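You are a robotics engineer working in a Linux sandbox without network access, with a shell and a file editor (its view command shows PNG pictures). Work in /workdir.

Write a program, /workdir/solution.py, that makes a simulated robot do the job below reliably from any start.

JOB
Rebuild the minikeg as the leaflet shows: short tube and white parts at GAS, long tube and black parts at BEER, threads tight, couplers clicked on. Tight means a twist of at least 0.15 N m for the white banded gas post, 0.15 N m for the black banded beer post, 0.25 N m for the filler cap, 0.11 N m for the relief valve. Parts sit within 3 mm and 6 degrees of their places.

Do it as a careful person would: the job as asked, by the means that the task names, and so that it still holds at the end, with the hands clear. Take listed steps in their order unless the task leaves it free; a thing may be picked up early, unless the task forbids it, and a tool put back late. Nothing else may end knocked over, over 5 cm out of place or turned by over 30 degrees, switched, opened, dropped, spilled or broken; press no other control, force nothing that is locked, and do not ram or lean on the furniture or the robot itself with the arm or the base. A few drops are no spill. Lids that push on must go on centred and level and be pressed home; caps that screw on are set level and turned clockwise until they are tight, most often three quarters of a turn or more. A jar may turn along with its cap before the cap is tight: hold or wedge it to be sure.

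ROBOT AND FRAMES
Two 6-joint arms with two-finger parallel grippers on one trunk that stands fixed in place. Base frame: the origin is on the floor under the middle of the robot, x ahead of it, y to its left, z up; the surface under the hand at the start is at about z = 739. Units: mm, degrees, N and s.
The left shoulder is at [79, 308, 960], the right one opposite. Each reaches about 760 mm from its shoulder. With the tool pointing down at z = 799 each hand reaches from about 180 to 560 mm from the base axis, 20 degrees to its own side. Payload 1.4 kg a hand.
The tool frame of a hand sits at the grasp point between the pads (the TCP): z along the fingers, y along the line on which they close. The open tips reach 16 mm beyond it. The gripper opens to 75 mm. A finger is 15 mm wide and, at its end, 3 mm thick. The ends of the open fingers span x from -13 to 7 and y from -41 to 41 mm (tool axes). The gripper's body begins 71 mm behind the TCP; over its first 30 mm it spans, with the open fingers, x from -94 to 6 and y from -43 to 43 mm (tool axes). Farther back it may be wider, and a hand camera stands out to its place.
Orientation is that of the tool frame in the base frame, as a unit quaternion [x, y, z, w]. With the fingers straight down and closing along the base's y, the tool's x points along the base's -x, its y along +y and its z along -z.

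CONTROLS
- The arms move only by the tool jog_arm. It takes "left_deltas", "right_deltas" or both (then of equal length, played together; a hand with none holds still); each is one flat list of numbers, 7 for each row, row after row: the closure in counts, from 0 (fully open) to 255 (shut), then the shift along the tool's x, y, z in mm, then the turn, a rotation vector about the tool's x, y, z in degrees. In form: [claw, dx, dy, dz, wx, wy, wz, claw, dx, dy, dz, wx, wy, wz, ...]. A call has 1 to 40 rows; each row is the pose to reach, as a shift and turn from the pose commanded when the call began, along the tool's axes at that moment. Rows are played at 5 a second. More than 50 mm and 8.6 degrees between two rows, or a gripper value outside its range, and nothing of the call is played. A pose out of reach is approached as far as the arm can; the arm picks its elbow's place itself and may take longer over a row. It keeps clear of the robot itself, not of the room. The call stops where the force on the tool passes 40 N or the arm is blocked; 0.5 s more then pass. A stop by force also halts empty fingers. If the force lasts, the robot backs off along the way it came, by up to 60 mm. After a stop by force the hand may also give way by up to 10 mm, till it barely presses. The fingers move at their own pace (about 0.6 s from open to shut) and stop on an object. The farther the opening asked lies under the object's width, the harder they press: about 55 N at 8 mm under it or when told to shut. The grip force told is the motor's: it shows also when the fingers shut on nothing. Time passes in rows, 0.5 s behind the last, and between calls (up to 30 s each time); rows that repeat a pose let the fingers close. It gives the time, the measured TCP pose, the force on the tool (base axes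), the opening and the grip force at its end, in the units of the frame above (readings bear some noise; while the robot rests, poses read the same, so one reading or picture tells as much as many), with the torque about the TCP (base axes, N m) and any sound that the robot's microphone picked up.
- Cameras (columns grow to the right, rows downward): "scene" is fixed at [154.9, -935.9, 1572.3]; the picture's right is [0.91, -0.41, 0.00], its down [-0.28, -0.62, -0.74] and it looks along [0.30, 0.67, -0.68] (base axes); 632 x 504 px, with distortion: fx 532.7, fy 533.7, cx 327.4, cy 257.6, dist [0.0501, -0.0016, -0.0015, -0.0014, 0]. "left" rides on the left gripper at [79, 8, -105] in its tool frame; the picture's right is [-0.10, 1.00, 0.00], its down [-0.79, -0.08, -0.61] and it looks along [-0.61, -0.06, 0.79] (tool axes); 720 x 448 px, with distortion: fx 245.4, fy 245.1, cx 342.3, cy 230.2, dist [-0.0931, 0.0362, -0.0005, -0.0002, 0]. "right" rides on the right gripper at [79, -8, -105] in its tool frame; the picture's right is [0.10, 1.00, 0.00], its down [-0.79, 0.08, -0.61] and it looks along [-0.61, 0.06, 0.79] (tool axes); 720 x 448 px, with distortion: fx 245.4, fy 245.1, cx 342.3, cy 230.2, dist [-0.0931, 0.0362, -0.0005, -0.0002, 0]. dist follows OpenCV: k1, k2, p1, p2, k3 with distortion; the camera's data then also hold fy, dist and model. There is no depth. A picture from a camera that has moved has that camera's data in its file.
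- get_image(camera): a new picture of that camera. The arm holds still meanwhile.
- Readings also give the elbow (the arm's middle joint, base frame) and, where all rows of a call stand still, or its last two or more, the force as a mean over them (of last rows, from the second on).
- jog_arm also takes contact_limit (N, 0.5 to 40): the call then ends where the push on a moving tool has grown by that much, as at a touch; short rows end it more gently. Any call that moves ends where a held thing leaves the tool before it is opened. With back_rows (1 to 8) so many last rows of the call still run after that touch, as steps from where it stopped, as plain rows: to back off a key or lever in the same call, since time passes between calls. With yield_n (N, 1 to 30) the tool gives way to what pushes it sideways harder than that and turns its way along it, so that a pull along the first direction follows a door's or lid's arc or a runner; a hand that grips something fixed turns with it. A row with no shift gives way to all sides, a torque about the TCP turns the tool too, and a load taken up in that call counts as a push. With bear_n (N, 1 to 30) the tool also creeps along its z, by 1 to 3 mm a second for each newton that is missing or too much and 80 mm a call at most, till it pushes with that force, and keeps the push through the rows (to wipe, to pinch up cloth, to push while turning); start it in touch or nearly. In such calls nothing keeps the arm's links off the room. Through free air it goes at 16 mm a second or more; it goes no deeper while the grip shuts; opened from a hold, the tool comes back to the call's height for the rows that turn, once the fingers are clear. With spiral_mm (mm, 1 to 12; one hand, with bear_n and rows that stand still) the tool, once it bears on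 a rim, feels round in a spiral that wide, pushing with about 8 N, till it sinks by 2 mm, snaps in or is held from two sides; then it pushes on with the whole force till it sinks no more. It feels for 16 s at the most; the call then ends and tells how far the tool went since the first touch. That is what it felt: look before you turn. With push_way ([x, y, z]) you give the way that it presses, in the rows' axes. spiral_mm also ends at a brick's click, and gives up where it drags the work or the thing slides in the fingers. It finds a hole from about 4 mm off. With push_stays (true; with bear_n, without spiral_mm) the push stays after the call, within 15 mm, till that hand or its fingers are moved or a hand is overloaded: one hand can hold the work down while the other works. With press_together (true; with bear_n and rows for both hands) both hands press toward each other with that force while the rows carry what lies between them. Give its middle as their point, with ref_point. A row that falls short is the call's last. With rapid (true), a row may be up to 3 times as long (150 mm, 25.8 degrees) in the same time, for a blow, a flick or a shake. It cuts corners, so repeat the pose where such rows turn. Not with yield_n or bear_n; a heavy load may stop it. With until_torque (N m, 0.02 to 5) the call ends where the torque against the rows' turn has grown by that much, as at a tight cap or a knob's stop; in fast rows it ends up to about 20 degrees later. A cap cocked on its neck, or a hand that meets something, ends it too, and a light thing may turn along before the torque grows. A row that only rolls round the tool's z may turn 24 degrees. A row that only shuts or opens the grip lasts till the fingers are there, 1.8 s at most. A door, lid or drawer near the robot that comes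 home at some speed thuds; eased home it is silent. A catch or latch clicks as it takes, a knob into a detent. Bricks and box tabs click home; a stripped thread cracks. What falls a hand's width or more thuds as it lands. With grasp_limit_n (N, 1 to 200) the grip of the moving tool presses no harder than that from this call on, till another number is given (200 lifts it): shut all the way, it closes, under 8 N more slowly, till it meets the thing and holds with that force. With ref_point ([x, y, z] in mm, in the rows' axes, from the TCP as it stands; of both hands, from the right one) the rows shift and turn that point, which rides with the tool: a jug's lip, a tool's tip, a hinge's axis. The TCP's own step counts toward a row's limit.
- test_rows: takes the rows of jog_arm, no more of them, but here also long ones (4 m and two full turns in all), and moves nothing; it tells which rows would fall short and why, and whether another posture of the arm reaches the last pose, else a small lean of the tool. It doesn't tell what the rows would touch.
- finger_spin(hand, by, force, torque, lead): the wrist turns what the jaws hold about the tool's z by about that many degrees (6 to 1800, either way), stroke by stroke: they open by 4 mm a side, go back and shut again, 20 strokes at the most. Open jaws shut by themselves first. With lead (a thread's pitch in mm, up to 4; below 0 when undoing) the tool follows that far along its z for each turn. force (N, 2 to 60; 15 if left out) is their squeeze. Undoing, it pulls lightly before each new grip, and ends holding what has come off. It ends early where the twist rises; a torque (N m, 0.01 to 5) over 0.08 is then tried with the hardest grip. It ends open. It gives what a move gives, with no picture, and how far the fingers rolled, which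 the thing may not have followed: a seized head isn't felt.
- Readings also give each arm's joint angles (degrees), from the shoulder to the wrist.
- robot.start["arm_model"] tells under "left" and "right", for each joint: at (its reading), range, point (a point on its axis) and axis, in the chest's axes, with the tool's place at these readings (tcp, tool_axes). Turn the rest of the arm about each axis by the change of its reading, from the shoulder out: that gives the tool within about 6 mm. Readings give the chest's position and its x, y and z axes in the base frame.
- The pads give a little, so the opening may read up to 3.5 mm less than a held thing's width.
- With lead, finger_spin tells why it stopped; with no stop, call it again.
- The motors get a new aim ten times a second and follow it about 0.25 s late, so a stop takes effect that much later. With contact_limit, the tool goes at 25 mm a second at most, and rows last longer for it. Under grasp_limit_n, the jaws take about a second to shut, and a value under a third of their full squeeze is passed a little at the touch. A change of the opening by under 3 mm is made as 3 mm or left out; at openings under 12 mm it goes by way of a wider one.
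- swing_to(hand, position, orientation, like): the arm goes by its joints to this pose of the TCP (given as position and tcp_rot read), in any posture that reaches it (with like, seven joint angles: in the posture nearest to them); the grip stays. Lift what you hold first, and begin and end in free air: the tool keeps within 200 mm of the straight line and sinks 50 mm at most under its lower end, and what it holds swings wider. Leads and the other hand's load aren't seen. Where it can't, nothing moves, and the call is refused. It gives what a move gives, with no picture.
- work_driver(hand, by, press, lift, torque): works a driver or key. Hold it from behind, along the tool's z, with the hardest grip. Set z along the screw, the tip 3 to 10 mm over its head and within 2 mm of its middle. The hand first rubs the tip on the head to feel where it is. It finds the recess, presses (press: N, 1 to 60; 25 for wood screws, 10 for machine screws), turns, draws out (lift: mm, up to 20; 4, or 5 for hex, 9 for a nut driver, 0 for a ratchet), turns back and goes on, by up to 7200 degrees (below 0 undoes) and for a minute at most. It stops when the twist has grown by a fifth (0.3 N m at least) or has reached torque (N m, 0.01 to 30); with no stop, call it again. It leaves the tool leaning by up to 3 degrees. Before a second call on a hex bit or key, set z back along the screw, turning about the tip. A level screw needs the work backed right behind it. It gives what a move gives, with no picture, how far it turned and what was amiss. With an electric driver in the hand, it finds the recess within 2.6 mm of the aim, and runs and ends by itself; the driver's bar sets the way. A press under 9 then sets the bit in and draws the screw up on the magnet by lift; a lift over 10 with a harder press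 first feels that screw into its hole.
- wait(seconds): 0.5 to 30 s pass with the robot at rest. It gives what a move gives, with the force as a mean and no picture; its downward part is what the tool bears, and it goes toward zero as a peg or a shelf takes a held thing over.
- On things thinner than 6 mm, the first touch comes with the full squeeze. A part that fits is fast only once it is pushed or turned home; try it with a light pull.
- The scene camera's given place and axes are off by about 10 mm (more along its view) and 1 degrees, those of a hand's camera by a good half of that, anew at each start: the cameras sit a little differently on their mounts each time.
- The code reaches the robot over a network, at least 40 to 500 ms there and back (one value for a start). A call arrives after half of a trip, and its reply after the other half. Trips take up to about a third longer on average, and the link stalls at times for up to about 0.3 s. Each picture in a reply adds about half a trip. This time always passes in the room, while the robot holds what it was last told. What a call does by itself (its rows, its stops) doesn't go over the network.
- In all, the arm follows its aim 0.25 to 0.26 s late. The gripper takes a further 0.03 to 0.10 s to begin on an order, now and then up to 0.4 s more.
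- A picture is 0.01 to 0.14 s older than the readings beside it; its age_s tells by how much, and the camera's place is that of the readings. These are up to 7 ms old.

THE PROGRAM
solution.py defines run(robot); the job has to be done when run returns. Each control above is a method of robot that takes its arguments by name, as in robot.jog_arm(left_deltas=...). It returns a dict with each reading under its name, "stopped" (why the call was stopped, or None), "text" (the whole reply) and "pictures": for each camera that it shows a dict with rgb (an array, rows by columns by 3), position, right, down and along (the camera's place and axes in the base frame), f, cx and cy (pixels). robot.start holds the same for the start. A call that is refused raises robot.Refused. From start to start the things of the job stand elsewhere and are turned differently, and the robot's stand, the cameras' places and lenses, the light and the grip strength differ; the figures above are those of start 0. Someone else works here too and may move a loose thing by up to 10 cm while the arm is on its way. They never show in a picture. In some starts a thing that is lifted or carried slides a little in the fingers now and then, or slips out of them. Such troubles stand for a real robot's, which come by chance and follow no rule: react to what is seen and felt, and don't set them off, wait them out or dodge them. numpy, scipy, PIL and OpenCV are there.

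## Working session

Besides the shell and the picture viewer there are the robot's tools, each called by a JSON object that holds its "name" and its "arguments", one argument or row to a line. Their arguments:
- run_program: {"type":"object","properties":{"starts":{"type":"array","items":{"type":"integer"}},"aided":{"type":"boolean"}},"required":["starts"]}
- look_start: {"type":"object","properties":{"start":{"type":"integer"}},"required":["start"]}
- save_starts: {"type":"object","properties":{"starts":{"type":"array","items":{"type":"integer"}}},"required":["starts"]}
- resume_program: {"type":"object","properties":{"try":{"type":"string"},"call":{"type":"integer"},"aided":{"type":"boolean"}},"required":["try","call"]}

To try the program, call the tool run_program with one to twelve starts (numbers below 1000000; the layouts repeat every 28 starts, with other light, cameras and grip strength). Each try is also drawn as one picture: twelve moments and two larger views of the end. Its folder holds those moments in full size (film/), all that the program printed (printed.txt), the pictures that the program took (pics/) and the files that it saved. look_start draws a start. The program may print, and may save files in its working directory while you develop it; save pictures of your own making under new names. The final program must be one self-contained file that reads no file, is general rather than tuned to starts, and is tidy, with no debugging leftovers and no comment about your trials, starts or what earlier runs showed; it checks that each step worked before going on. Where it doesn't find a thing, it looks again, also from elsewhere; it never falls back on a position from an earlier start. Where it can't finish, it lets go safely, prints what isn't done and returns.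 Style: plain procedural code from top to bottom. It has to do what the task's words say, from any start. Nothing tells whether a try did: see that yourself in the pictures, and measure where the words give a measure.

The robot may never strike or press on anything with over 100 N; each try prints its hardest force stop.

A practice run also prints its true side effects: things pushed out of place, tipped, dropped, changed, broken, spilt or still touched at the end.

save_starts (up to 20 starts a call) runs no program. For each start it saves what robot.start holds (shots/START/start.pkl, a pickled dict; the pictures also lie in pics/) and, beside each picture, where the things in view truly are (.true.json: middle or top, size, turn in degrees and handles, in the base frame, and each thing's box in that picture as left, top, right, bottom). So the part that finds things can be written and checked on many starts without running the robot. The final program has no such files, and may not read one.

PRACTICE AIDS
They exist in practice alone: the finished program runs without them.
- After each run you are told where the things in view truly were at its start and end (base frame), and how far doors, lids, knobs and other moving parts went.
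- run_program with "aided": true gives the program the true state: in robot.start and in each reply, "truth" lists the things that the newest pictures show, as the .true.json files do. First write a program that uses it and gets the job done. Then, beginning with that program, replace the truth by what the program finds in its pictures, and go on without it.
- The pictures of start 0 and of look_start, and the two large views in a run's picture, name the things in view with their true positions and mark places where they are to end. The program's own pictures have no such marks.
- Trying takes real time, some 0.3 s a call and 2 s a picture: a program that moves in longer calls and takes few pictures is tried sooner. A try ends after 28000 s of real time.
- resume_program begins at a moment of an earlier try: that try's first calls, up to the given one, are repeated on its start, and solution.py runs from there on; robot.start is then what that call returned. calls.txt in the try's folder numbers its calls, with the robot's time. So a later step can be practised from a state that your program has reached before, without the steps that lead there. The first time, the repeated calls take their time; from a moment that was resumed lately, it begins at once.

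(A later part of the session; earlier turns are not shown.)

```bash
cd /workdir; cat src/40_keg.py src/45_parts.py
```

```text
# ---------------------------------------------------------------- the keg, and calibration against it

# The keg's frame lies in the middle of its lid.
GAS, BEER, NECK = np.array([-48.0, -28, 0]), np.array([48.0, -28, 0]), np.array([0, 36.0, 0])
KEG_RADIUS, LID_HEIGHT, STUB_HEIGHT, NECK_HEIGHT = 85.0, 129.0, 15.0, 23.0
keg = dict(pose=None, fitted=[])
sightings = []


def keg_outline(eye):
    rows = [circle(KEG_RADIUS, Z * 1.6, 0, 4)]
    for port, contrast in ((GAS, -1), (BEER, 1)):
        rows += [circle(19, port, contrast), circle(13.5, port, -contrast)]
        if not any(np.array_equal(port, place) for place, _, _ in keg["fitted"]):
            rows.append(circle(4.1, port + Z * 12.8, 1))
    if not any(np.array_equal(NECK, place) and top > NECK_HEIGHT for place, _, top in keg["fitted"]):
        rows.append(circle(17.7, NECK + Z * 22, 1))
    return np.vstack(rows)


def keg_cylinders(T):
    uprights = [(GAS, 9.0, STUB_HEIGHT - 2.5), (BEER, 9.0, STUB_HEIGHT - 2.5), (NECK, 23.5, NECK_HEIGHT - 2.5)] + keg["fitted"]
    return [(T @ shift(place), radius, 0, top) for place, radius, top in uprights] + [(T, KEG_RADIUS, -LID_HEIGHT, -1)]


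def fit_keg(view, T, spread, reaches, screens=()):
    """The keg's pose as this view alone shows it."""
    def outline(eye):
        rows = keg_outline(eye)
        for place, radius, low, high in keg_cylinders(np.eye(4))[:-1]:
            rows = rows[~behind_cylinder(rows[:, :3] - place[:3, 3], eye - place[:3, 3], radius, low, high)]
        return rows
    fit = fit_outline([dict(view, cylinders=screens)], outline, T, np.diag(spread), reaches)
    fit["information"] = fit["information"] / np.outer(spread, spread)
    return fit


def top_view(view, image, xs, ys, z):
    """The image laid onto a level plane, and where the view shows that plane."""
    grid = np.stack(np.broadcast_arrays(xs[:, None], ys[None], z), -1)
    uv = pixels(view, grid)
    return sample(image, uv), in_frame(view, uv)


def ring_mean(image, inner, outer):
    r = np.hypot(*np.mgrid[-int(outer):int(outer) + 1, -int(outer):int(outer) + 1])
    kernel = ((r >= inner) & (r <= outer)).astype(np.float32)
    return cv2.filter2D(image, -1, kernel / kernel.sum())


def search_keg(view, lid):
    """Looks for the lid's black ring, white ring and dark neck anywhere on the bench."""
    cell = 2.0
    xs, ys = np.arange(100, 720, cell), np.arange(-450, 400, cell)
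    grey = np.log(view["rgb"].mean(2) + 15)
    flat, shown = top_view(view, grey, xs, ys, lid)
    high, _ = top_view(view, grey, xs, ys, lid + 22)
    ring, around = ring_mean(flat, 7, 9.2), ring_mean(flat, 10.5, 13)
    rough = np.sqrt(np.maximum(ring_mean(flat ** 2, 10.5, 13) - around ** 2 + ring_mean(flat ** 2, 7, 9.2) - ring ** 2, 0))
    contrast = (ring - around) / (rough + 0.05)
    hole = ring_mean(high, 11, 16) - ring_mean(high, 0, 7)
    maps = [cv2.dilate(np.clip(m, 0, 1.5) * shown, np.ones((7, 7))) for m in (contrast, -contrast, hole)]
    guesses = []
    for yaw in range(0, 360, 6):
        total = sum(np.roll(m, -np.rint(rz(yaw) @ port / cell)[:2].astype(int), (0, 1)) for m, port in zip(maps, (GAS, BEER, NECK)))
        total = cv2.blur(total, (5, 5))
        i, j = np.unravel_index(total.argmax(), total.shape)
        guesses.append((total[i, j], yaw, xs[i], ys[j]))
    fits = [fit_keg(view, pose(rz(yaw), (x, y, lid)), [20, 20, 20, 5, 5, 5], (14, 7, 3)) for _, yaw, x, y in sorted(guesses)[-3:]]
    return max(fits, key=lambda fit: fit["match"] * min(fit["points"], 200))


def keg_seen(fit):
    return fit["match"] > 0.55 and fit["points"] > 110


def note_keg(view, fit):
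    """Keeps the keg's pose in the camera as a measurement, loosened by the play in the joints."""
    spread = np.linalg.inv(fit["information"] + 1e-4 * np.eye(6)) + np.diag(np.array([0.5, 0.5, 0.5, 0.12, 0.12, 0.12]) ** 2)
    sightings.append(dict(hand=view["name"], q=view["q"][view["name"]], seen=inverse(view["camera"]) @ fit["pose"],
                          weight=np.linalg.cholesky(np.linalg.inv(spread)).T))


def note_fingers(view):
    """Measures the camera's place on its mount by the fingers' outline."""
    hand = view["name"]
    nominal, spread = CAMERA_MOUNT[hand], ERROR_SPREAD[3]
    rows = finger_outline(hand, view["gap"][hand])
    rows = np.c_[apply(inverse(nominal), rows[:, :3]), rows[:, 3:6] @ nominal[:3, :3], rows[:, 6]]
    alone = dict(view, camera=np.eye(4), hulls=[], cylinders=[])
    fits = [fit_outline([alone], lambda eye: rows, np.eye(4), np.diag(spread), (30, 10, 4, 2)) for _ in range(3)]
    fit = max(fits, key=lambda fit: fit["match"])
    if fit["match"] > 0.5:
        information = fit["information"] / np.outer(spread, spread) / 4
        sightings.append(dict(hand=hand, q=None, seen=fit["pose"], weight=np.linalg.cholesky(information + 1e-6 * np.eye(6)).T))


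def calibrate():
    """Finds both arms' errors and the keg's place from all sightings so far."""
    def miss(sighting, values):
        hand, error, place = sighting["hand"], values[:24].reshape(4, 6), values[24:]
        if sighting["q"] is None:
            expected = inverse(from_step(error[3]))
        else:
            expected = inverse(tool_at(hand, sighting["q"], error) @ mount(hand, error)) @ pose(rz(place[3]), place[:3])
        return sighting["weight"] @ to_step(inverse(sighting["seen"]) @ expected)

    x = np.r_[errors["left"].ravel(), errors["right"].ravel(), keg["pose"][:3, 3], heading(keg["pose"][:3, 0])]
    prior = np.r_[np.tile(ERROR_SPREAD.ravel(), 2), np.full(4, 1e3)] ** -2.0
    for turn in range(5):
        H, slope = np.diag(prior), prior * (x - np.r_[np.tile(ERROR_MEAN.ravel(), 2), x[48:]])
        for sighting in sightings:
            used = np.r_[24 * HANDS.index(sighting["hand"]) + np.arange(24), 48:52]
            r = miss(sighting, x[used])
            if "J" not in sighting or norm(x[used] - sighting["at"]) > 3:
                sighting["at"] = x[used]
                sighting["J"] = np.array([miss(sighting, x[used] + d) - r for d in 1e-3 * np.eye(28)]).T * 1e3
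            trust = 1 / (1 + r @ r / 20) if turn else 1.0
            H[np.ix_(used, used)] += trust * sighting["J"].T @ sighting["J"]
            slope[used] += trust * sighting["J"].T @ r
        x = x - np.linalg.solve(H, slope)
    errors["left"], errors["right"] = x[:48].reshape(2, 4, 6)
    keg["pose"] = pose(rz(x[51]), x[48:51])


# ---------------------------------------------------------------- the parts' shapes

BENCH, STEEL, WHITE, BLACK, RED, BLUE, BRASS = range(7)


def tube_profile(length):
    return [(0, 3, STEEL), (0, 3.8, STEEL), (length - 2, 3.8, STEEL), (length - 2, 7, STEEL), (length, 7, STEEL), (length, 3.2, BLACK)]


def post_profile(colour):
    return [(0, 10, STEEL), (0, 12.9, STEEL), (19, 12.9, STEEL), (19, 11, colour), (25, 11, colour), (25, 9, STEEL),
            (39.5, 9, STEEL), (41, 7.5, STEEL), (41, 3.5, BLACK)]


def coupler_profile(colour):
    return [(0, 10, colour), (0, 14.7, colour), (12, 14.7, colour), (12, 13, colour), (33, 13, colour), (39, 8, colour),
            (39, 5, STEEL), (43, 5, STEEL), (43, 3.5, STEEL), (60, 3.3, STEEL), (60, 2, BLACK)]


# Each part is turned round its z axis and mounted with z up. Rows: z, radius, and the material from there to the next row.
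PROFILES = {kind: np.array(rows, float) for kind, rows in {
    "short tube": tube_profile(52), "long tube": tube_profile(130),
    "poppet": [(0, 0, STEEL), (0.4, 2, STEEL), (6, 2, STEEL), (6, 5.5, STEEL), (8.2, 5.4, STEEL), (20.2, 5, RED), (21.5, 5.6, RED),
               (22.8, 3.1, STEEL), (25.5, 3.1, STEEL), (27, 2, STEEL)],
    "gas post": post_profile(WHITE), "beer post": post_profile(BLACK),
    "ring": [(0, 22, RED), (0, 27.1, RED), (8, 27.1, RED), (8, 22, RED), (0, 22, BENCH)],
    "cap": [(0, 22, STEEL), (0, 26.8, STEEL), (22, 26.8, STEEL), (26, 26, STEEL), (28, 24, STEEL), (28, 5, BLACK)],
    "valve": [(0, 0, BRASS), (0.5, 3.9, BRASS), (8, 3.9, BRASS), (8, 10.4, BRASS), (23, 10.4, BRASS), (23, 8.1, BLUE), (29.5, 8.1, BLUE), (32, 5.5, BLUE)],
    "gas coupler": coupler_profile(WHITE), "beer coupler": coupler_profile(BLACK)}.items()}
# The tilt at which each part lies on its side, and the parts that can safely be stood on end.
LYING_TILT = {"short tube": 86.5, "long tube": 88.5, "poppet": 90, "gas post": 90, "beer post": 90, "valve": 90, "gas coupler": 94, "beer coupler": 94}
STEADY = ("gas post", "beer post", "ring", "cap", "gas coupler", "beer coupler")


def length_of(kind):
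    return PROFILES[kind][:, 0].max()


def radius_of(kind):
    return PROFILES[kind][:, 1].max()


def middle_of(kind, T):
    return apply(T, Z * length_of(kind) / 2)


def bounds(kind, T):
    return T @ shift(Z * length_of(kind) / 2), (radius_of(kind), length_of(kind) / 2)


def skin(kind, spacing):
    """Points all over the part's surface, each with its material."""
    rows = []
    for (z0, r0, material), (z1, r1, _) in zip(PROFILES[kind], np.vstack([PROFILES[kind][1:], PROFILES[kind][-1] * [1, 0, 1]])):
        for z, r in np.linspace((z0, r0), (z1, r1), int(np.hypot(z1 - z0, r1 - r0) / spacing) + 1, endpoint=False):
            rows.append(circle(r, Z * z, material, spacing)[:, [0, 1, 2, 6]])
    rows = np.vstack(rows)
    return rows[rows[:, 3] != BENCH]


def balls_of(kind, T):
    points = apply(T, skin(kind, 7)[:, :3])
    return np.c_[points, np.zeros(len(points))]


def part_outline(kind):
    """Gives the function that tells the part's outline as seen from an eye in its own frame."""
    z, r, material = PROFILES[kind].T
    normals = unit(np.c_[np.diff(z), -np.diff(r)])
    spacing = 1.0 + radius_of(kind) / 20
    rims = [circle(radius, Z * height, 0, spacing) for height, radius in zip(z, r)]
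    hollow = r[0] + 0.3 if material[-1] == BENCH else -1

    def outline(eye):
        def facing(points, k):
            way = eye - points
            return normals[k, 0] * (unit(points[:, :2]) * way[:, :2]).sum(1) + normals[k, 1] * way[:, 2] > 0

        rows = []
        for k, rim in enumerate(rims):
            sides = [facing(rim[:, :3], j) for j in (k - 1, k) if 0 <= j < len(normals)]
            if r[k] > 0:
                rows.append(rim[np.any(sides, axis=0)])
        for k, (out, up) in enumerate(normals):
            cosine = (r[k] - up * (eye[2] - z[k]) / max(out, 1e-6)) / (norm(eye[:2]) + 1e-6)
            for side in (-1, 1) if out > 0.1 and abs(cosine) < 1 else ():
                way = rz(heading(eye) + side * np.degrees(np.arccos(cosine)))[:, 0]
                rows.append(line(way * r[k] + Z * z[k], way * r[k + 1] + Z * z[k + 1], 0, spacing))
        rows = np.vstack(rows)
        way = eye - rows[:, :3] + 1e-9
        share = np.c_[(z - rows[:, 2:3]) / way[:, 2:], -(rows[:, :2] * way[:, :2]).sum(1) / (way[:, :2] ** 2).sum(1)]
        passing = norm(rows[:, None, :2] + share[..., None] * way[:, None, :2])
        solid = np.c_[np.tile(r, (len(rows), 1)), np.interp(rows[:, 2] + share[:, -1] * way[:, 2], z[:z.argmax() + 1], r[:z.argmax() + 1], 0, 0)]
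        return rows[~((share > 1e-6) & (passing < solid - 0.3) & (passing > hollow)).any(1)]
    return outline
```

```bash
cd /workdir; cat src/50_motion.py src/60_survey.py
```

```text
# ---------------------------------------------------------------- keeping clear of things

class Trouble(Exception):
    """A step didn't go as planned."""


robot_link = dict(robot=None, readings=None)
arms = {hand: dict(q=None, play=np.zeros(6), aim=None, sure=True, claw=0, held=None) for hand in HANDS}
# Things to keep clear of, by name: a pose and half sizes, (radius, height) of a cylinder or (x, y, z) of a box.
obstacles = {"platform": (shift((20, 0, 860)), (135, 480, 40)), "trunk": (shift((-60, 0, 1200)), (110, 400)),
             "bench": (shift((500, 0, 650)), (900, 1500, 100)),
             "unseen": (shift((500, 0, 790)), (900, 1500, 100)), "far unseen": (shift((900, 0, 900)), (300, 1500, 600))}


def surface_points(piece, spacing):
    hull = ConvexHull(piece)
    weights = np.array([(a, b, 24 - a - b) for a in range(25) for b in range(25 - a)]) / 24
    points = np.vstack([piece[hull.vertices]] + [weights @ piece[face] for face in hull.simplices])
    first = np.unique(np.floor(points / spacing), axis=0, return_index=True)[1]
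    return np.vstack([piece[hull.vertices], points[first]])


HAND_POINTS = np.vstack([np.c_[points, np.full(len(points), side)] for side, piece in HAND_PIECES
                         for points in [surface_points(piece, 6 if piece[:, 2].max() > 0 else 16)]])


def tool(hand):
    return tool_at(hand, arms[hand]["q"] + arms[hand]["play"])


def gap(hand):
    return robot_link["readings"][hand + "_gripper_width"]


def bench_z():
    return keg["pose"][2, 3] - LID_HEIGHT


def arm_balls(hand, q):
    """Rows of middle and radius that cover an arm as far as its wrist."""
    _, points, axes = chain(hand, q)
    middles = np.vstack([np.linspace(points[1], points[2], 7)[1:], np.linspace(points[2], points[3], 7), points[4], points[4] - 55 * axes[4]])
    return np.c_[middles, np.r_[np.full(6, 45), np.full(7, 58), 42, 42]]


def hand_points(T, opening):
    return apply(T, HAND_POINTS[:, :3] + np.outer(HAND_POINTS[:, 3], Y * opening / 2))


def distance_to(obstacle, points):
    T, half = obstacle
    local = np.abs((points - T[:3, 3]) @ T[:3, :3])
    excess = (local if len(half) == 3 else np.c_[np.hypot(local[:, 0], local[:, 1]), local[:, 2]]) - half
    return norm(np.maximum(excess, 0)) + np.minimum(excess.max(1), 0)


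def surroundings(hand, ignore=(), other_arm=True):
    """All that the hand has to keep clear of."""
    things = [obstacle for name, obstacle in obstacles.items() if name not in ignore]
    things += [(shift(ARM_BASE[side] - 20 * Z), (55, 55)) for side in HANDS if side != hand]
    if keg["pose"] is not None:
        things += [(T @ shift(Z * (low + high + 3) / 2), (radius, (high + 3 - low) / 2)) for T, radius, low, high in keg_cylinders(keg["pose"])]
    return things + arm_shapes(OTHER[hand], arms[OTHER[hand]]["q"]) if other_arm else things


def arm_shapes(hand, q):
    T, held = tool_at(hand, q), arms[hand]["held"]
    shapes = [(shift(ball[:3]), (ball[3], ball[3])) for ball in arm_balls(hand, q)]
    for side, piece in HAND_PIECES:
        shapes.append((T @ shift((piece.max(0) + piece.min(0) + Y * side * gap(hand)) / 2), np.ptp(piece, axis=0) / 2))
    return shapes + ([bounds(held["kind"], T @ held["grip"])] if held else [])


def clearance(hand, q, things, opening, load=None):
    """The least distance of the arm, the hand and a load's balls from the things."""
    T, arm = tool_at(hand, q), arm_balls(hand, q)
    groups = [np.c_[hand_points(T, opening), np.zeros(len(HAND_POINTS))], arm[3:]]
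    if load is not None:
        groups.append(np.c_[apply(T, load[:, :3]), load[:, 3]])
    own = np.vstack([arm[:5], np.r_[ARM_BASE[hand] - 20 * Z, 65]])
    least = min(60.0, (norm(groups[0][::4, None, :3] - own[:, :3]) - own[:, 3]).min())
    middles, sizes = np.array([T[:3, 3] for T, _ in things]), np.array([sum(h * h for h in half) ** 0.5 for _, half in things])
    for balls in groups:
        middle = balls[:, :3].mean(0)
        far = norm(middles - middle) - sizes - (norm(balls[:, :3] - middle) + balls[:, 3]).max()
        for k in np.argsort(far):
            if far[k] < least:
                least = min(least, (distance_to(things[k], balls[:, :3]) - balls[:, 3]).min())
    return least


def plan_way(hand, goal):
    """Corner points in joint space of a free way to the goal."""
    start, held = arms[hand]["q"], arms[hand]["held"]
    things, load = surroundings(hand), balls_of(held["kind"], held["grip"]) if held else None
    ends = [(forward(hand, q)[:3, 3], clearance(hand, q, things, gap(hand), load) - 2) for q in (start, goal)]

    def free(q):
        place = forward(hand, q)[:3, 3]
        needed = min([25.0] + [room + 0.15 * norm(place - end) for end, room in ends])
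        return clearance(hand, q, things, gap(hand), load) > needed

    def length(way):
        return np.abs(np.diff(way, axis=0)) @ [8, 8, 6, 4, 3, 2]

    for boldness in np.r_[0, np.linspace(0.1, 1.5, 400)]:
        way = [start, goal]
        for share in sorted(RANDOM.beta(0.5, 0.5, 2), reverse=True) if boldness else ():
            lift = RANDOM.uniform(0, 30) * np.array([0, -1, 0, 0.7, 0, 0]) + RANDOM.uniform(0, 30) * np.array([0, 0, -1, 0.7, 0, 0])
            via = start + share * (goal - start) + boldness * (lift + boldness * RANDOM.normal(0, [8, 6, 12, 15, 15, 15]))
            way.insert(1, np.clip(via, JOINT_MIN + 5, JOINT_MAX - 5))
        steps = [q for a, b, size in zip(way, way[1:], length(way)) for q in np.linspace(a, b, int(size / 30) + 2)[1:]]
        if all(free(steps[k]) for k in RANDOM.permutation(len(steps))):
            return way
    raise Trouble("no free way for the %s arm" % hand)


# ---------------------------------------------------------------- moving

# How far each joint trails its aim through friction, and how far the link trails the motor, in degrees.
FRICTION = np.array([0.22, 0.65, 0.6, 0.48, 0.42, 0.35])
PLAY = np.array([0.14, 0.06, 0.0, 0.0, 0.06, 0.04])


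def take_readings(readings):
    robot_link["readings"] = readings
    for hand, arm in arms.items():
        q = read_joints(hand, readings)
        if arm["q"] is None:
            arm["aim"] = q
        else:
            arm["play"] = np.clip(arm["play"] - 0.5 * (q - arm["q"]), -PLAY, PLAY)
        arm["q"] = q
    return readings


def call(control, **arguments):
    robot = robot_link["robot"]
    try:
        return take_readings(getattr(robot, control)(**arguments))
    except robot.Refused as refusal:
        raise Trouble("refused: %s" % refusal)


def look(name):
    picture = robot_link["robot"].get_image(camera=name)["pictures"][name]
    view = make_view(name, picture, {hand: arms[hand]["q"] + arms[hand]["play"] for hand in HANDS}, {hand: gap(hand) for hand in HANDS})
    view["cylinders"] = [] if keg["pose"] is None else keg_cylinders(keg["pose"])
    return view


def lose_aim(hand):
    """The robot has changed the arm's aim by itself; it lies near where the arm is."""
    arms[hand].update(aim=arms[hand]["q"], sure=False)


def send(hand, aims, **options):
    """Plays joint aims as rows, with more rows put between those that lie too far apart."""
    arm = arms[hand]
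    rows, last = [], arm["aim"]
    limits = np.array([48, 8.3]) * (3 if options.get("rapid") else 1)
    for aim in aims:
        step = to_step(inverse(forward(hand, last)) @ forward(hand, aim))
        rows += list(np.linspace(last, aim, int(max(norm(step.reshape(2, 3)) / limits)) + 2)[1:])
        last = aim
    for first in range(0, len(rows), 40):
        back = inverse(forward(hand, arm["aim"]))
        deltas = np.ravel([np.r_[arm["claw"], to_step(back @ forward(hand, q))] for q in rows[first:first + 40]])
        reply = call("jog_arm", **{hand + "_deltas": deltas.tolist()}, **options)
        arm["aim"] = rows[first:first + 40][-1]
        if reply["stopped"] or "bear_n" in options:
            lose_aim(hand)
            break
    return reply


def follow(hand, path, free=True, **options):
    """Leads the joints along a path, aiming ahead of each by its friction."""
    arm = arms[hand]
    lead, aims = arm["aim"] - arm["q"], []
    for before, q in zip([arm["q"]] + list(path), path):
        pace = np.tanh(np.abs(q - before) / 0.12)
        lead = (1 - pace) * 0.7 * lead + pace * np.sign(q - before) * FRICTION
        aims.append(q + lead)
    reply = send(hand, aims + aims[-1:], **options)
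    if free and not reply["stopped"]:
        surprise = arm["q"] + lead - arm["aim"]
        arm["aim"] = arm["aim"] + surprise - np.clip((0.8 if arm["sure"] else 0.3) * surprise, -1.5 * FRICTION, 1.5 * FRICTION)
        arm["sure"] = True
    return reply


def eased(count):
    """Shares of a way, in steps of at most 1 / count, that begin and end slowly."""
    n = int(np.ceil(count + 1.5))
    steps = np.minimum(1, np.minimum(np.arange(1, n + 1) / 2, np.arange(n, 0, -1) / 3))
    return np.cumsum(steps) / steps.sum()


def travel(hand, goal):
    """Takes the arm through free air to these joint angles."""
    for _ in range(3):
        way = plan_way(hand, goal)
        fine = np.vstack([np.linspace(a, b, 12) for a, b in zip(way, way[1:])])
        poses = [forward(hand, q) for q in fine]
        steps = np.array([norm(to_step(inverse(a) @ b).reshape(2, 3)) for a, b in zip(poses, poses[1:])])
        rows = np.r_[0, np.cumsum((steps / ([40, 12] if arms[hand]["held"] else [55, 18])).max(1))]
        path = np.array([np.interp(eased(rows[-1]) * rows[-1], rows, joint) for joint in fine.T]).T
        reply = follow(hand, path, rapid=True)
        if reply["stopped"]:
            raise Trouble("stopped on the way: %s" % reply["stopped"])
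        if np.abs(arms[hand]["q"] - goal).max() < 4:
            return
    raise Trouble("the %s arm doesn't get there" % hand)


def straight(hand, A, B, speed=60.0, margin=2.0):
    """Joint angles row by row along the straight way between two tool poses, or None."""
    step = to_step(inverse(A) @ B)
    path = [joints_for(hand, A @ from_step(step * share), margin) for share in eased(max(norm(step[:3]) * 5 / speed, norm(step[3:]) / 7))]
    return None if any(q is None for q in path) else path


def glide(hand, T, speed=60.0, **options):
    """Moves the tool straight to T."""
    path = straight(hand, tool(hand), T, speed)
    if path is None:
        raise Trouble("out of reach for the %s arm" % hand)
    play = np.clip(arms[hand]["play"] - 0.5 * (path[-1] - arms[hand]["q"]), -PLAY, PLAY)
    return follow(hand, [q - play for q in path], **options)


def settle(hand, point, target, tolerance=0.5, tries=8):
    """Nudges shoulder and wrist till a point that rides with the tool is over the target."""
    arm, used = arms[hand], [1, 3, 4]
    for attempt in range(tries + 1):
        here = apply(tool(hand), point)
        miss = target - here
        if attempt == tries or norm(miss * [1, 1, 0.3]) < tolerance * (1 + 0.1 * attempt):
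            return norm(miss[:2])
        _, points, axes = chain(hand, arm["q"])
        J = np.radians(np.cross(axes, here - points)).T[:, used] * [[1], [1], [0.3]]
        change = np.zeros(6)
        change[used] = np.linalg.solve(J.T @ J + np.diag([1.5, 0.2, 0.2]), J.T @ (miss * [1, 1, 0.3]))
        lead = arm["aim"] - arm["q"]
        ahead = np.sign(change) * np.maximum(np.sign(change) * lead, 0.55 * FRICTION)
        aim = arm["q"] + np.where(np.abs(change) > 0.06, ahead + 0.8 * change, 0.7 * lead)
        send(hand, [aim, aim])


def set_jaws(hand, opening, **options):
    arms[hand]["claw"] = float(np.clip(255 * (1 - opening / 75), 0, 255))
    return send(hand, [arms[hand]["aim"]], **options)


def aimed(yaw, tilt=0.0, lean=0.0):
    """A tool attitude: straight down with the camera looking toward yaw, then fingers swung that way by tilt and aside by lean."""
    return rz(yaw) @ ry(180 - tilt) @ rx(lean)


def park(hand):
    goal = solve(hand, pose(aimed(-50 * MIRROR[hand], 10), (230, -470 * MIRROR[hand], 1000)))
    if np.abs(arms[hand]["q"] - goal).max() > 4:
        travel(hand, goal)


# ---------------------------------------------------------------- looking round

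NOMINAL_BENCH = 739.0
first_views = {}


def viewpoints(hand, target, distances, count, tilts=(-25, 45), room=30, aside=25):
    """Free postures from which the hand's camera shows the target clear of its own fingers."""
    things, found = surroundings(hand), []
    for _ in range(100 * count):
        R = aimed(heading(target - ARM_BASE[hand]) + RANDOM.uniform(-110, 110), RANDOM.uniform(*tilts), RANDOM.uniform(-25, 25))
        sight = R @ ry(-RANDOM.uniform(10, 22)) @ rx(RANDOM.uniform(-aside, aside))[:, 2]
        q = joints_for(hand, pose(R, target - RANDOM.uniform(*distances) * sight - R @ mount(hand)[:3, 3]), 10)
        if q is not None and clearance(hand, q, things, 75) > room:
            found.append(q)
            if len(found) == count:
                break
    return found


def imagined(hand, q):
    """The view that the hand would have in that posture."""
    view = dict(first_views[hand], q={hand: q, OTHER[hand]: arms[OTHER[hand]]["q"]}, gap={side: gap(side) for side in HANDS})
    return dict(place_view(view), cylinders=keg_cylinders(keg["pose"]))


def find_keg(views):
    """Finds the keg in these views, or else by looking from other places."""
    lid = NOMINAL_BENCH + LID_HEIGHT if keg["pose"] is None else keg["pose"][2, 3]
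    for attempt in range(12):
        for view in views:
            fit = search_keg(view, lid)
            if keg_seen(fit):
                return pose(rz(heading(fit["pose"][:3, 0])), np.r_[fit["pose"][:2, 3], lid])
        hand = HANDS[attempt % 2]
        park(OTHER[hand])
        for q in viewpoints(hand, np.array([RANDOM.uniform(250, 500), RANDOM.uniform(-200, 100), lid]), (280, 380), 1):
            travel(hand, q)
        views = [look(hand), look("scene")]
    raise Trouble("the keg isn't to be seen")


def sight_keg(view):
    """Adds what a view shows of the keg to the calibration."""
    fit = fit_keg(view, keg["pose"], [15, 15, 15, 4, 4, 4], (20, 8, 3, 2))
    if not keg_seen(fit):
        fit = fit_keg(view, search_keg(view, keg["pose"][2, 3])["pose"], [15, 15, 15, 4, 4, 4], (3, 2))
    if keg_seen(fit):
        note_keg(view, fit)
        calibrate()
    return keg_seen(fit)


def calibrate_hand(hand):
    """Looks at the keg in postures that differ as much as they can."""
    park(OTHER[hand])
    views, visited, good = [], [arms[hand]["q"]], 0
    for _ in range(14):
        choices = viewpoints(hand, keg["pose"][:3, 3], (190, 300), 40)
        visited.append(max(choices, key=lambda q: norm((q - visited) * [2, 1, 1, 1, 1.5, 0.5]).min() - 0.1 * np.abs(q - visited[-1]).max()))
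        travel(hand, visited[-1])
        views.append(look(hand))
        if len(views) < 5:
            note_fingers(views[-1])
        good += sight_keg(views[-1])
        if good == 7:
            return views
    raise Trouble("the %s camera doesn't make out the keg" % hand)


def coverage(view, points):
    """How well the view shows each point of the bench, from 0 to 1."""
    way = view["camera"][:3, 3] - points
    return visible(view, points) * np.clip((520 - norm(way)) / 200, 0, 1) * np.clip(unit(way)[:, 2] * 4 - 1.6, 0, 1)


def sweep(hand, views):
    """Adds views till this hand's half of the bench has been seen well."""
    points = corners(np.arange(180, 760, 40), -MIRROR[hand] * np.arange(-40, 560, 40) - 60, [bench_z() + 10])
    points = points[norm(points[:, :2] - keg["pose"][:2, 3]) > KEG_RADIUS + 15]
    lacking = 2.0 - sum(coverage(place_view(view), points) for view in views)
    choices = [q for point in points[RANDOM.permutation(len(points))[:120]] for q in viewpoints(hand, point, (280, 420), 1)]
    shown = np.array([coverage(imagined(hand, q), points) for q in choices])
    eyes = np.array([(tool_at(hand, q) @ mount(hand))[:3, 3] for q in choices])
    chosen = []
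    while len(chosen) < 8:
        gain = (np.maximum(lacking, 0) ** 2 - np.maximum(lacking - shown, 0) ** 2).sum(1)
        if gain.max() < 6:
            break
        chosen.append(choices[gain.argmax()])
        lacking = lacking - shown[gain.argmax()]
        shown *= np.minimum(norm(eyes - eyes[gain.argmax()]) / 100, 1)[:, None]
    while chosen:
        travel(hand, chosen.pop(np.abs(np.array(chosen) - arms[hand]["q"]).max(1).argmin()))
        views.append(look(hand))


def look_round(robot):
    """Calibrates both arms against the keg and gives views of the whole bench."""
    robot_link["robot"] = robot
    take_readings(robot.start)
    for name in HANDS + ("scene",):
        first_views[name] = look(name)
    for hand in HANDS:
        note_fingers(first_views[hand])
    keg["pose"] = find_keg([first_views[name] for name in ("scene",) + HANDS])
    views = []
    for hand in HANDS:
        views += calibrate_hand(hand)
        sweep(hand, views)
    return [dict(place_view(view), cylinders=keg_cylinders(keg["pose"])) for view in views]
```

```bash
cd /workdir; cat src/70_pick.py src/80_place.py
```

```text
# ---------------------------------------------------------------- picking up

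# Where a part is held: height on the part, how far the fingertips reach below that, the width there, the squeeze in N.
GRIPS = {"short tube": (51, 7, 14, 20), "long tube": (129, 7, 14, 25), "poppet": (19, 4.5, 11, 20), "gas post": (14, 7, 25.5, 30),
         "beer post": (14, 7, 25.5, 30), "ring": (5, 4, 54.6, 3), "cap": (15, 8, 53.6, 30), "valve": (20, 6.5, 20.4, 25),
         "gas coupler": (25, 7, 26, 40), "beer coupler": (25, 7, 26, 40)}
RISE = 45.0
parts = {}


def put_down_on_map(name, kind, T):
    parts[name] = dict(kind=kind, pose=T)
    obstacles[name] = bounds(kind, T)


def upright(T):
    return bool(abs(T[2, 2]) > 0.7)


def plain(T):
    """The same place for a round part, with its y axis level."""
    return pose(rz(heading(T[:3, 2])) @ ry(angle(T[:3, 2], Z)), T[:3, 3])


def grips_on(kind, T, slant):
    """Ways to hold a part that rests at T, with the tool at this slant to its axis: the tool's pose and the part's pose in the tool."""
    height, depth = GRIPS[kind][:2]
    spot = apply(T, Z * height)
    depth = min(depth, max(spot[2] - bench_z() - 1.5, 3.5))
    for turn in range(0, 360, 15):
        part = plain(T) @ pose(rz(turn))
        R = part[:3, :3] @ aimed(0, slant)
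        if R[2, 2] < -0.4 and abs(R[2, 1]) < 0.3:
            down = -unit(R[2] * [1, 0, 1])
            aside = 7.5 * np.clip(down[0] / 0.7, -1, 1)
            pad = np.array([aside - 3.3, 0, 16.3]) - (depth - (7.5 - abs(aside)) * abs(down[0])) * down
            place = pose(R, spot - R @ pad)
            yield place, inverse(place) @ part


def handiest(hand, poses, name, bound=np.inf):
    """Of these tool poses the one that suits best for work and for the way straight up: its awkwardness and its index."""
    things, opening = surroundings(hand, ("bench", name), False), GRIPS[parts[name]["kind"]][2] + 14
    reachable, best = [], (bound, None)
    for index, T in enumerate(poses):
        q = joints_for(hand, T)
        above = None if q is None else joints_for(hand, shift(Z * RISE) @ T)
        if above is not None:
            slack = np.minimum(np.minimum(q, above) - JOINT_MIN, JOINT_MAX - np.maximum(q, above))
            over_bench = hand_points(T, opening)[HAND_POINTS[:, 2] < -30, 2].min() - bench_z()
            if over_bench > 8:
                reachable.append((15 / over_bench + (8 / slack).sum() + 4 * abs(T[2, 1]), index, q, above))
    for strain, index, q, above in sorted(reachable):
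        if strain + 0.3 < best[0]:
            room = clearance(hand, q, things, opening)
            if room > 2 and strain + 12 / room < best[0] and clearance(hand, above, things, opening) > min(room, 8):
                best = (strain + 12 / room, index)
    return best


def holds_at(goal, grip):
    """Tool poses that hold a part at the goal."""
    poses = [plain(goal) @ pose(rz(turn)) @ inverse(grip) for turn in range(0, 360, 15)]
    return [T for T in poses if T[2, 2] < -0.2 and abs(T[2, 1]) < 0.3]


def plan_move(name, start, goal):
    """The best hand and grip to take a part from start to goal without letting go; the cost is infinite if there is none."""
    kind, best = parts[name]["kind"], dict(cost=np.inf)
    for slant, hand in itertools.product((0, 15, -15, 30, -30, 42, -42, 50, -50, 60, -60, 75, -75, 90, -90, 110, -110, -130), HANDS):
        cost = abs(slant) / 25 * (upright(start) + upright(goal))
        picks = list(grips_on(kind, start, slant)) if cost + 3 < best["cost"] else []
        taking, pick = handiest(hand, [T for T, _ in picks], name, best["cost"] - cost - 1.5)
        if pick is not None:
            putting, put = handiest(hand, holds_at(goal, picks[pick][1]), name, best["cost"] - cost - taking)
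            if put is not None:
                best = dict(cost=cost + taking + putting, hand=hand, slant=slant, tool=picks[pick][0], goal=goal)
    return best


def resting(kind, place, yaw, tilt):
    """The pose of a part that rests on the bench with its middle over the place."""
    T = pose(rz(yaw) @ ry(tilt), (place[0], place[1], 0)) @ shift(-Z * length_of(kind) / 2)
    c, s = cos_sin(tilt)
    T[2, 3] = bench_z() - (PROFILES[kind][:, 0] * c - PROFILES[kind][:, 1] * s).min()
    return T


def plan_detour(name, goal):
    """A move to a free place on the bench from which the part can be taken to the goal more easily."""
    kind, start = parts[name]["kind"], parts[name]["pose"]
    spots = corners(range(240, 520, 10), range(-420, 420, 10), [bench_z() + 10])
    room = np.min([distance_to(thing, spots) for thing in surroundings("left", ("bench", name), False)], axis=0)
    spots = spots[room > min(85, np.percentile(room, 90))]
    best = (np.inf, None)
    for attempt in range(150):
        spot = spots[RANDOM.integers(len(spots))]
        toward = ARM_BASE[HANDS[attempt % 2]] - spot
        tilt = 0 if kind in STEADY and (attempt % 8 < 2 or upright(start)) else LYING_TILT.get(kind, 0)
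        T = resting(kind, spot, heading(toward) + RANDOM.uniform(-80, 80), tilt)
        first = plan_move(name, start, T)
        if first["cost"] + 6 < best[0]:
            cost = first["cost"] + min(plan_move(name, T, goal)["cost"], 50 + angle(T[:3, 2], toward * [1, 1, 0]) * np.sign(tilt) / 5)
            best = min(best, (cost, first), key=lambda entry: entry[0])
        if best[0] < 11 + attempt / 5:
            break
    if best[1] is None:
        raise Trouble("the %s can't be reached" % name)
    return best[1]


def fit_part(views, kind, T, spread, reaches):
    """Fits a part's pose; spread gives its freedom along the base's axes in mm and round them in degrees."""
    centre = shift(Z * length_of(kind) / 2)
    outline = part_outline(kind)

    def centred(eye):
        return outline(apply(centre, eye)) - np.r_[centre[:3, 3], np.zeros(4)]
    moves = np.diag(spread) @ np.kron(np.eye(2), T[:3, :3]) * [1, 1, 1, 1, 1, 0]
    fit = fit_outline(views, centred, T @ centre, moves, reaches)
    return dict(fit, pose=fit["pose"] @ inverse(centre))


def move_to(hand, T):
    q = joints_for(hand, T, 3)
    if q is None:
        raise Trouble("out of reach for the %s arm" % hand)
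    travel(hand, q)


def pick_up(name, plan):
    hand, kind = plan["hand"], parts[name]["kind"]
    height, _, width, squeeze = GRIPS[kind]
    park(OTHER[hand])
    set_jaws(hand, 75)
    above = shift(Z * 45) @ plan["tool"]
    things, views = surroundings(hand), []
    sides = [joints_for(hand, shift(Z * up) @ above @ shift(Y * side)) for side in (80, -80, 40, -40) for up in (20, 60)]
    for q in [q for q in sides if q is not None and clearance(hand, q, things, 75) > 15][:1]:
        travel(hand, q)
        views.append(look(hand))
    set_jaws(hand, min(75, width + 30))
    move_to(hand, above)
    views.append(look(hand))
    fit = fit_part(views, kind, parts[name]["pose"], [3, 3, 2, 1, 1, 4], (10, 4, 2))
    note("pick fit", name, fit["match"], fit["points"], fit["moved"])
    put_down_on_map(name, kind, fit["pose"])
    T, grip = max(grips_on(kind, fit["pose"], plan["slant"]), key=lambda way: np.trace(way[0][:3, :3].T @ above[:3, :3]))
    set_jaws(hand, width + 14)
    glide(hand, shift(Z * 4) @ T)
    glide(hand, T, 20)
    pad = apply(grip, Z * height)
    settle(hand, pad, apply(T, pad), 1.0, 4)
    note("at grasp", to_step(inverse(T) @ tool(hand)))
    set_jaws(hand, 0, grasp_limit_n=squeeze)
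    note("width", gap(hand), robot_link["readings"][hand + "_grip_force"])
    grip = inverse(tool(hand)) @ T @ grip
    arms[hand]["held"] = dict(name=name, kind=kind, grip=shift(-Y * apply(grip, Z * height)) @ grip)
    del obstacles[name]
    reply = glide(hand, shift(Z * 45) @ T, 50)
    note("lifted", gap(hand), reply["stopped"])


def let_go(hand, kind):
    """Slackens the grip so that the part can seat itself, opens and rises."""
    send(hand, [arms[hand]["aim"]], grasp_limit_n=2)
    set_jaws(hand, GRIPS[kind][2] + 14)
    arms[hand]["held"] = None
    glide(hand, shift(Z * RISE) @ tool(hand))


def hold_for(hand, goal):
    held = arms[hand]["held"]
    poses = holds_at(goal, held["grip"])
    index = handiest(hand, poses, held["name"])[1]
    if index is None:
        raise Trouble("the %s can't be brought to its place in this grip" % held["name"])
    return poses[index]


def set_down(hand, goal):
    held = arms[hand]["held"]
    T = hold_for(hand, goal)
    move_to(hand, shift(Z * RISE) @ T)
    glide(hand, shift(Z * 5) @ T)
    glide(hand, shift(-Z * 1.5) @ T, 15)
    put_down_on_map(held["name"], held["kind"], goal)
    let_go(hand, held["kind"])

# ---------------------------------------------------------------- lining up over the keg

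def on_keg(place, height):
    return keg["pose"] @ shift(place + Z * height)


def held_pose(hand):
    return tool(hand) @ arms[hand]["held"]["grip"]


def cylinders_of(kind, T):
    rows = PROFILES[kind]
    return [(T, max(a[1], b[1]), a[0], b[0]) for a, b in zip(rows, rows[1:]) if b[0] > a[0]]


def anchored(view, screens=()):
    """The view with its camera put where the keg in its own picture says it is."""
    fit = fit_keg(view, keg["pose"], [1.5, 1.5, 1.5, 0.3, 0.3, 0.5], (6, 2, 1.5), screens)
    note("  anchor", view["name"], fit["match"], fit["points"], to_step(inverse(keg["pose"]) @ fit["pose"]))
    return dict(view, camera=keg["pose"] @ inverse(fit["pose"]) @ view["camera"])


def sharpness(view, rows, way):
    """How well the visible ones of these outline rows tell a shift along the way."""
    rows = rows[visible(view, rows[:, :3])]
    uv = pixels(view, rows[:, :3])
    along, moved = unit(pixels(view, rows[:, :3] + rows[:, 3:6]) - uv), pixels(view, rows[:, :3] + way) - uv
    return 0.01 + np.abs(along[:, 0] * moved[:, 1] - along[:, 1] * moved[:, 0]).sum()


def moved_rows(T, rows):
    return np.c_[apply(T, rows[:, :3]), rows[:, 3:6] @ T[:3, :3].T, rows[:, 6]]


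def watch(hand, kind, T):
    """Takes the hand to where its camera sees of a part over the keg what the other hand's camera can't tell."""
    target = apply(T, Z * 8)
    lid = moved_rows(keg["pose"], keg_outline(None)[::3])
    depth = unit(((tool(OTHER[hand]) @ mount(OTHER[hand]))[:3, 3] - target) * [1, 1, 0.4])
    outline = part_outline(kind)

    def blur(q):
        view = imagined(hand, q)
        rows = outline(apply(inverse(T), view["camera"][:3, 3]))
        flat = max(0.0, 0.4 - unit(view["camera"][:3, 3] - target)[2])
        return (1 + 4 * flat) * (1 / sharpness(view, moved_rows(T, rows[rows[:, 2] < 60]), depth) + 0.5 / sharpness(view, lid, depth))
    choices = viewpoints(hand, target, (90, 260), 150, (0, 65), 20, 45)
    if not choices:
        raise Trouble("no place to watch from")
    travel(hand, min(choices, key=blur))


def measure_held(hand, spread, reaches):
    held = arms[hand]["held"]
    views = [anchored(look(side), cylinders_of(held["kind"], held_pose(hand))) for side in HANDS]
    fit = fit_part(views, held["kind"], held_pose(hand), spread, reaches)
    note("held fit", fit["match"], fit["points"], fit["moved"] * spread)
    held["grip"] = inverse(tool(hand)) @ fit["pose"]
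    return fit["pose"]


def holding_at(hand, goal):
    """The tool pose nearest to the present one that has the held part at the goal."""
    part = held_pose(hand)
    return pose(turn_onto(part[:3, 2], goal[:3, 2]) @ part[:3, :3], goal[:3, 3]) @ inverse(arms[hand]["held"]["grip"])


def line_up(hand, place, top, mouth):
    held = arms[hand]["held"]
    T = hold_for(hand, on_keg(place, mouth))
    move_to(hand, shift(Z * (top - mouth + 30)) @ T)
    glide(hand, shift(Z * (top - mouth + 10)) @ T)
    watch(OTHER[hand], held["kind"], held_pose(hand))
    measure_held(hand, [1.5, 1.5, 1.5, 3, 3, 3], (12, 4, 2))
    goal = on_keg(place, mouth + 3)
    glide(hand, holding_at(hand, goal), 30)
    note("settle", settle(hand, held["grip"][:3, 3], goal[:3, 3], 0.8))
    part = measure_held(hand, [0.7, 0.7, 0.7, 1, 1, 1], (3, 1.5))
    note("settle", settle(hand, held["grip"][:3, 3], goal[:3, 3], 0.4))
```

```bash
cd /workdir; cat dev/harness.py dev/m2.py dev/m5.py dev/mk.sh dev/off.py dev/ed.py
```

```text
# ================= dev harness
import pickle, time, os, traceback, copy
np.set_printoptions(precision=2, suppress=True, linewidth=170)
LOG = dict(views=[], calls=[], notes=[], n=0)
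class Proxy:
    def __init__(s, robot): s.r = robot; s.start = robot.start; s.Refused = robot.Refused
    def __getattr__(s, name):
        def f(**kw):
            LOG['n'] += 1
            r = getattr(s.r, name)(**kw)
            if r.get('truth'): LOG['truth'] = r['truth']
            LOG['calls'].append(dict(n=LOG['n'], name=name, kw={k: (v if 'deltas' not in k else len(v) // 7) for k, v in kw.items()}, r={k: v for k, v in r.items() if k != 'pictures'}, aim={h: arms[h]['aim'] for h in HANDS}))
            return r
        return f
_look = look
def look(name):
    v = _look(name)
    v['n'] = LOG['n']; v['truth'] = LOG.get('truth')
    LOG['views'].append(dict({k: x for k, x in v.items() if k not in ('rgb', 'hulls')}, errors=copy.deepcopy(errors), keg=copy.deepcopy(keg), held={h: copy.deepcopy(arms[h]['held']) for h in HANDS}))
    return v
def note(*a):
    t = '%4d %6.1f ' % (LOG['n'], robot_link['readings']['clock']) + ' '.join(('%.2f' % x) if isinstance(x, float) else str(x) for x in a)
    open('notes.txt', 'a').write(t + '\n')
STATE = ('errors', 'keg', 'sightings', 'arms', 'obstacles', 'parts', 'progress', 'first_views')
def checkpoint(tag):
    st = {k: globals()[k] for k in STATE if k in globals()}
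    st['first_views'] = {k: dict(v, rgb=np.zeros(v['rgb'].shape[:2] + (0,))) for k, v in first_views.items()}
    pickle.dump((LOG['n'], st), open('ck_%s.pkl' % tag, 'wb')); note('CHECKPOINT', tag)
    pickle.dump(LOG, open('log.pkl', 'wb'))
def restore(path, robot=None):
    n, st = pickle.load(open(path, 'rb'))
    for k, v in st.items():
        g = globals()[k]; g.clear(); (g.update if isinstance(g, dict) else g.extend)(v)
    LOG['n'] = n
    if robot is not None:
        robot_link['robot'] = robot
        robot_link['readings'] = [c['r'] for c in pickle.load(open(os.path.dirname(path) + '/log.pkl', 'rb'))['calls'] if c['n'] <= n and 'clock' in c['r']][-1]
def run(robot):
    t0 = time.process_time(); t1 = time.time()
    try:
        main(Proxy(robot))
    except Exception:
        print(traceback.format_exc()[-1500:])
    checkpoint('end')
    print('cpu %.0f real %.0f calls %d' % (time.process_time() - t0, time.time() - t1, LOG['n']))
KIND={'short gas tube':'short tube','long beer tube':'long tube','poppet valve':'poppet','white banded gas post':'gas post','black banded beer post':'beer post','sealing ring':'ring','filler cap':'cap','relief valve':'valve','gas coupler':'gas coupler','beer coupler':'beer coupler'}
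def truth_frame(th):
    k=[t for t in th if t['name']=='minikeg'][0]
    return inverse(pose(rz(k['yaw']),np.array(k['centre'])+[0,0,LID_HEIGHT-76]))
def map_from_truth(views):
    th={}
    for c in LOG['calls']:
        for t in c['r'].get('truth') or []: th[t['name'],tuple(np.round(np.array(t['centre'])/8)) if 'poppet' in t['name'] else 0]=t
    th=list(th.values()); F=keg['pose']@truth_frame(th)
    for t in th:
        if t['name'] in KIND:
            k=KIND[t['name']]; mk=lambda yaw: F@pose(rz(yaw)@ry(t['tilt']),t['centre'])@shift(-Z*length_of(k)/2)
            T=mk(t['yaw'])
            if t['tilt']>45 and k in ('valve','poppet','short tube'):
                vs=sorted(views,key=lambda v:-coverage(v,middle_of(k,T)+corners((-20,20),(-20,20),[0])).min())[:4]
                T=max([fit_part(vs,k,mk(y),[1.5,1.5,1,1,1,6],(4,2)) for y in range(0,360,15)],key=lambda f:f['match'])['pose']
            put_down_on_map(k+('2' if k in parts else ''),k,T)
        elif t['name']!='minikeg': obstacles[t['name']]=(F@pose(rz(t['yaw']),t['centre']),np.array(t['size'])/2)
    del obstacles['unseen'],obstacles['far unseen']
    obstacles['bench']=(shift((500,0,bench_z()-100)),(900,1500,100))
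def tell(*kinds):
    th=LOG['truth']
    if not [t for t in th if t['name']=='minikeg']: return note('no keg in truth')
    F=truth_frame(th)
    for t in th:
        if KIND.get(t['name']) in kinds and norm(apply(F,t['centre'])[:2])<85: note('TRUTH',t['name'],apply(F,t['centre'])-Z*length_of(KIND[t['name']])/2,'tilt',t['tilt'],'yaw',t['yaw'])
        if t['name']=='minikeg' and 'keg' in kinds: note('TRUTH keg',t['centre'],t['yaw'])
def where(hand,place,tag=''):
    P=inverse(on_keg(place,0))@tool(hand)@arms[hand]['held']['grip']; r=robot_link['readings']
    note(tag,'tip',P[:3,3],'axis',np.degrees(P[:2,2]),'F',r[hand+'_force'],'w',gap(hand),r['stopped'],[l for l in r['text'].split('\n') if 'sound' in l.lower()])
def step(name,place,top,mouth,depths,fitted,release=True):
    for k in range(3):
        plan=plan_move(name,parts[name]['pose'],on_keg(place,mouth))
        if plan['cost']<20: break
        plan=plan_detour(name,on_keg(place,mouth)); note('DETOUR',name,plan['hand'],plan['slant'],plan['cost'],plan['goal'][:3,3],plan['goal'][:3,2])
        pick_up(name,plan); set_down(plan['hand'],plan['goal'])
    hand=plan['hand']; kind=parts[name]['kind']
    note('PLAN',name,hand,plan['slant'],plan['cost'])
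    pick_up(name,plan)
    line_up(hand,place,top,mouth); where(hand,place); tell(kind)
    checkpoint('lined '+name)
    for d in depths: glide(hand,holding_at(hand,on_keg(place,mouth-d)),15 if d<15 else 40); where(hand,place,d)
    measure_held(hand,[1,1,1.5,2,2,2],(5,2)); where(hand,place); tell(kind)
    checkpoint('down '+name)
    let_go(hand,kind); look(hand); look(OTHER[hand]); tell(kind)
    keg['fitted']+=[(place,)+f for f in fitted]
    checkpoint('done '+name)
_fit_part=fit_part
def fit_part(views,kind,T,spread,reaches,*a,**k):
    f=_fit_part(views,kind,T,spread,reaches,*a,**k)
    LOG.setdefault('fits',[]).append(dict(n=LOG['n'],views=[(v['n'],v['camera']) for v in views],kind=kind,start=T,spread=spread,reaches=reaches,fit=f))
    return f
def main(robot):
    map_from_truth(look_round(robot)); checkpoint('survey')
    step('short tube',GAS,15,15,(6,38),[(7,17)])
    step('long tube',BEER,15,15,(6,116),[(7,17)])
    step('poppet',GAS,17,17,(6,),[(5.6,38)])
    step('poppet2',BEER,17,17,(6,),[(5.6,38)])
    step('gas post',GAS,38,15,(4,8,12,15),[(13,28),(9,46)])
def main(robot):
    restore('/workdir/runs/016_start4/ck_done poppet2.pkl',robot)
    step('gas post',GAS,38,15,(4,8,12,15),[(13,28),(9,46)])
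#!/bin/bash
# usage: mk.sh main.py
cd /workdir; cat src/*.py dev/harness.py $1 > solution.py; python3 -m py_compile solution.py && wc -l solution.py
import glob,pickle,sys,time,json,os
sys.path.insert(0,'/workdir/dev')
for _f in sorted(glob.glob('/workdir/src/*.py')): exec(compile(open(_f).read(),_f,'exec'))
from mont import mont
np.set_printoptions(precision=2,suppress=True,linewidth=170)
def overlay(view,sets,centre=None,half=60,scale=4,gamma=1):
    im=view['rgb'][...,::-1]
    im=(255*(np.clip(im,0,255)/255)**gamma).astype(np.uint8)
    if centre is None: u0=v0=0
    else:
        c=pixels(view,centre); u0,v0=int(np.clip(c[0],0,im.shape[1]))-half,int(np.clip(c[1],0,im.shape[0]))-half
        im=cv2.copyMakeBorder(im,half,half,half,half,0)[v0+half:v0+3*half,u0+half:u0+3*half]
    im=cv2.resize(im,None,fx=scale,fy=scale,interpolation=cv2.INTER_CUBIC)
    for P,col in zip(sets,[(0,255,0),(0,0,255),(255,255,0),(255,0,255)]*9):
        for u,v in np.clip((pixels(view,P)-[u0,v0]+.5)*scale-.5,-99,9999): cv2.circle(im,(int(round(u)),int(round(v))),0 if scale<2 else 1,col,-1)
    return im[::-1,::-1].copy() if view['name']!='scene' else im
def start_truth(s):
    th={}
    for c in ('scene','left','right'):
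        for t in json.load(open(f'/workdir/shots/{s}/pics/000_{c}.true.json'))['things']: th[t['name'],tuple(t['centre'])]=t
    return list(th.values())
def load_run(d, ck='end'):
    d=d if os.path.isdir(d) else '/workdir/runs/'+d
    L=pickle.load(open(d+'/log.pkl','rb'))
    n,st=pickle.load(open(d+'/ck_%s.pkl'%ck,'rb'))
    for k,v in st.items():
        if k in globals():
            g=globals()[k]; g.clear(); (g.update if isinstance(g,dict) else g.extend)(v)
    robot_link['readings']=[c['r'] for c in L['calls'] if c['n']<=n and 'clock' in c['r']][-1]
    L['dir']=d
    fs=sorted(glob.glob(d+'/pics/*.png'),key=lambda f:int(os.path.basename(f).split('_')[0]))
    for v,f in zip(L['views'][::-1],fs[::-1]): v['file']=f; assert v['name'] in f
    return L
def get_view(L,v,replace=True):
    if isinstance(v,int): v=[x for x in L['views'] if x['n']==v][0]
    f=v['file']
    v=dict(v,rgb=cv2.imread(f)[...,::-1].astype(np.float32))
    if not replace: errors.update(v['errors']); keg.update(v['keg'])
    place_view(v)
    if keg['pose'] is not None: v['cylinders']=keg_cylinders(keg['pose'])
    return v
def run_truth(L):
    th={}
    for c in L['calls']:
        for t in c['r'].get('truth') or []: th[t['name'],tuple(t['centre'])]=t
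    return list(th.values())
def truth_frame(th):
    k=[t for t in th if t['name']=='minikeg'][0]
    return keg['pose']@inverse(pose(rz(k['yaw']),np.array(k['centre'])+[0,0,LID_HEIGHT-76]))
KIND={'short gas tube':'short tube','long beer tube':'long tube','poppet valve':'poppet','white banded gas post':'gas post','black banded beer post':'beer post','sealing ring':'ring','filler cap':'cap','relief valve':'valve','gas coupler':'gas coupler','beer coupler':'beer coupler'}
def truth_pose(t,F,yaw=None):
    R=rz(t['yaw'] if yaw is None else yaw)@ry(t['tilt'])
    return F@pose(R,t['centre'])@shift(-Z*length_of(KIND[t['name']])/2)
def note(*a): pass
def outline_pts(v,kind,T):
    P=apply(T,part_outline(kind)(apply(inverse(T),v['camera'][:3,3]))[:,:3]); return P[visible(v,P)]
def zoom(v,c,mm=30,px=320,sets=(),up=Z,gamma=1):
    """virtual camera looking at c"""
    e=v['camera'][:3,3]; f=unit(c-e); r=unit(np.cross(f,up)); d=np.cross(f,r)
    g=np.linspace(-mm,mm,px); P=c+g[None,:,None]*r+g[:,None,None]*d
    im=sample(v['rgb'],pixels(v,P),cv2.INTER_CUBIC)[...,::-1]
    im=(255*(np.clip(im,0,255)/255)**gamma).astype(np.uint8).copy()
    for Q,col in zip(sets,[(0,255,0),(0,0,255),(255,255,0),(255,0,255)]*9):
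        w=np.asarray(Q).reshape(-1,3)-e; w=w*(norm(c-e)/(w@f))[:,None]
        for a,b in np.clip((np.c_[w@r,w@d]+mm)/(2*mm)*(px-1),-9,9999): cv2.circle(im,(int(round(a)),int(round(b))),1 if px/mm>7 else 0,col,-1)
    cv2.putText(im,str(v.get('n','')),(2,12),0,.45,(0,255,255),1)
    return im
def sub(p,a,b):
    s=open(p).read(); assert a in s,(p,a); open(p,'w').write(s.replace(a,b))
def between(p,a,b,new):
    s=open(p).read(); i=s.index(a); j=s.index(b,i) if b else len(s); open(p,'w').write(s[:i]+new+s[j:])
```

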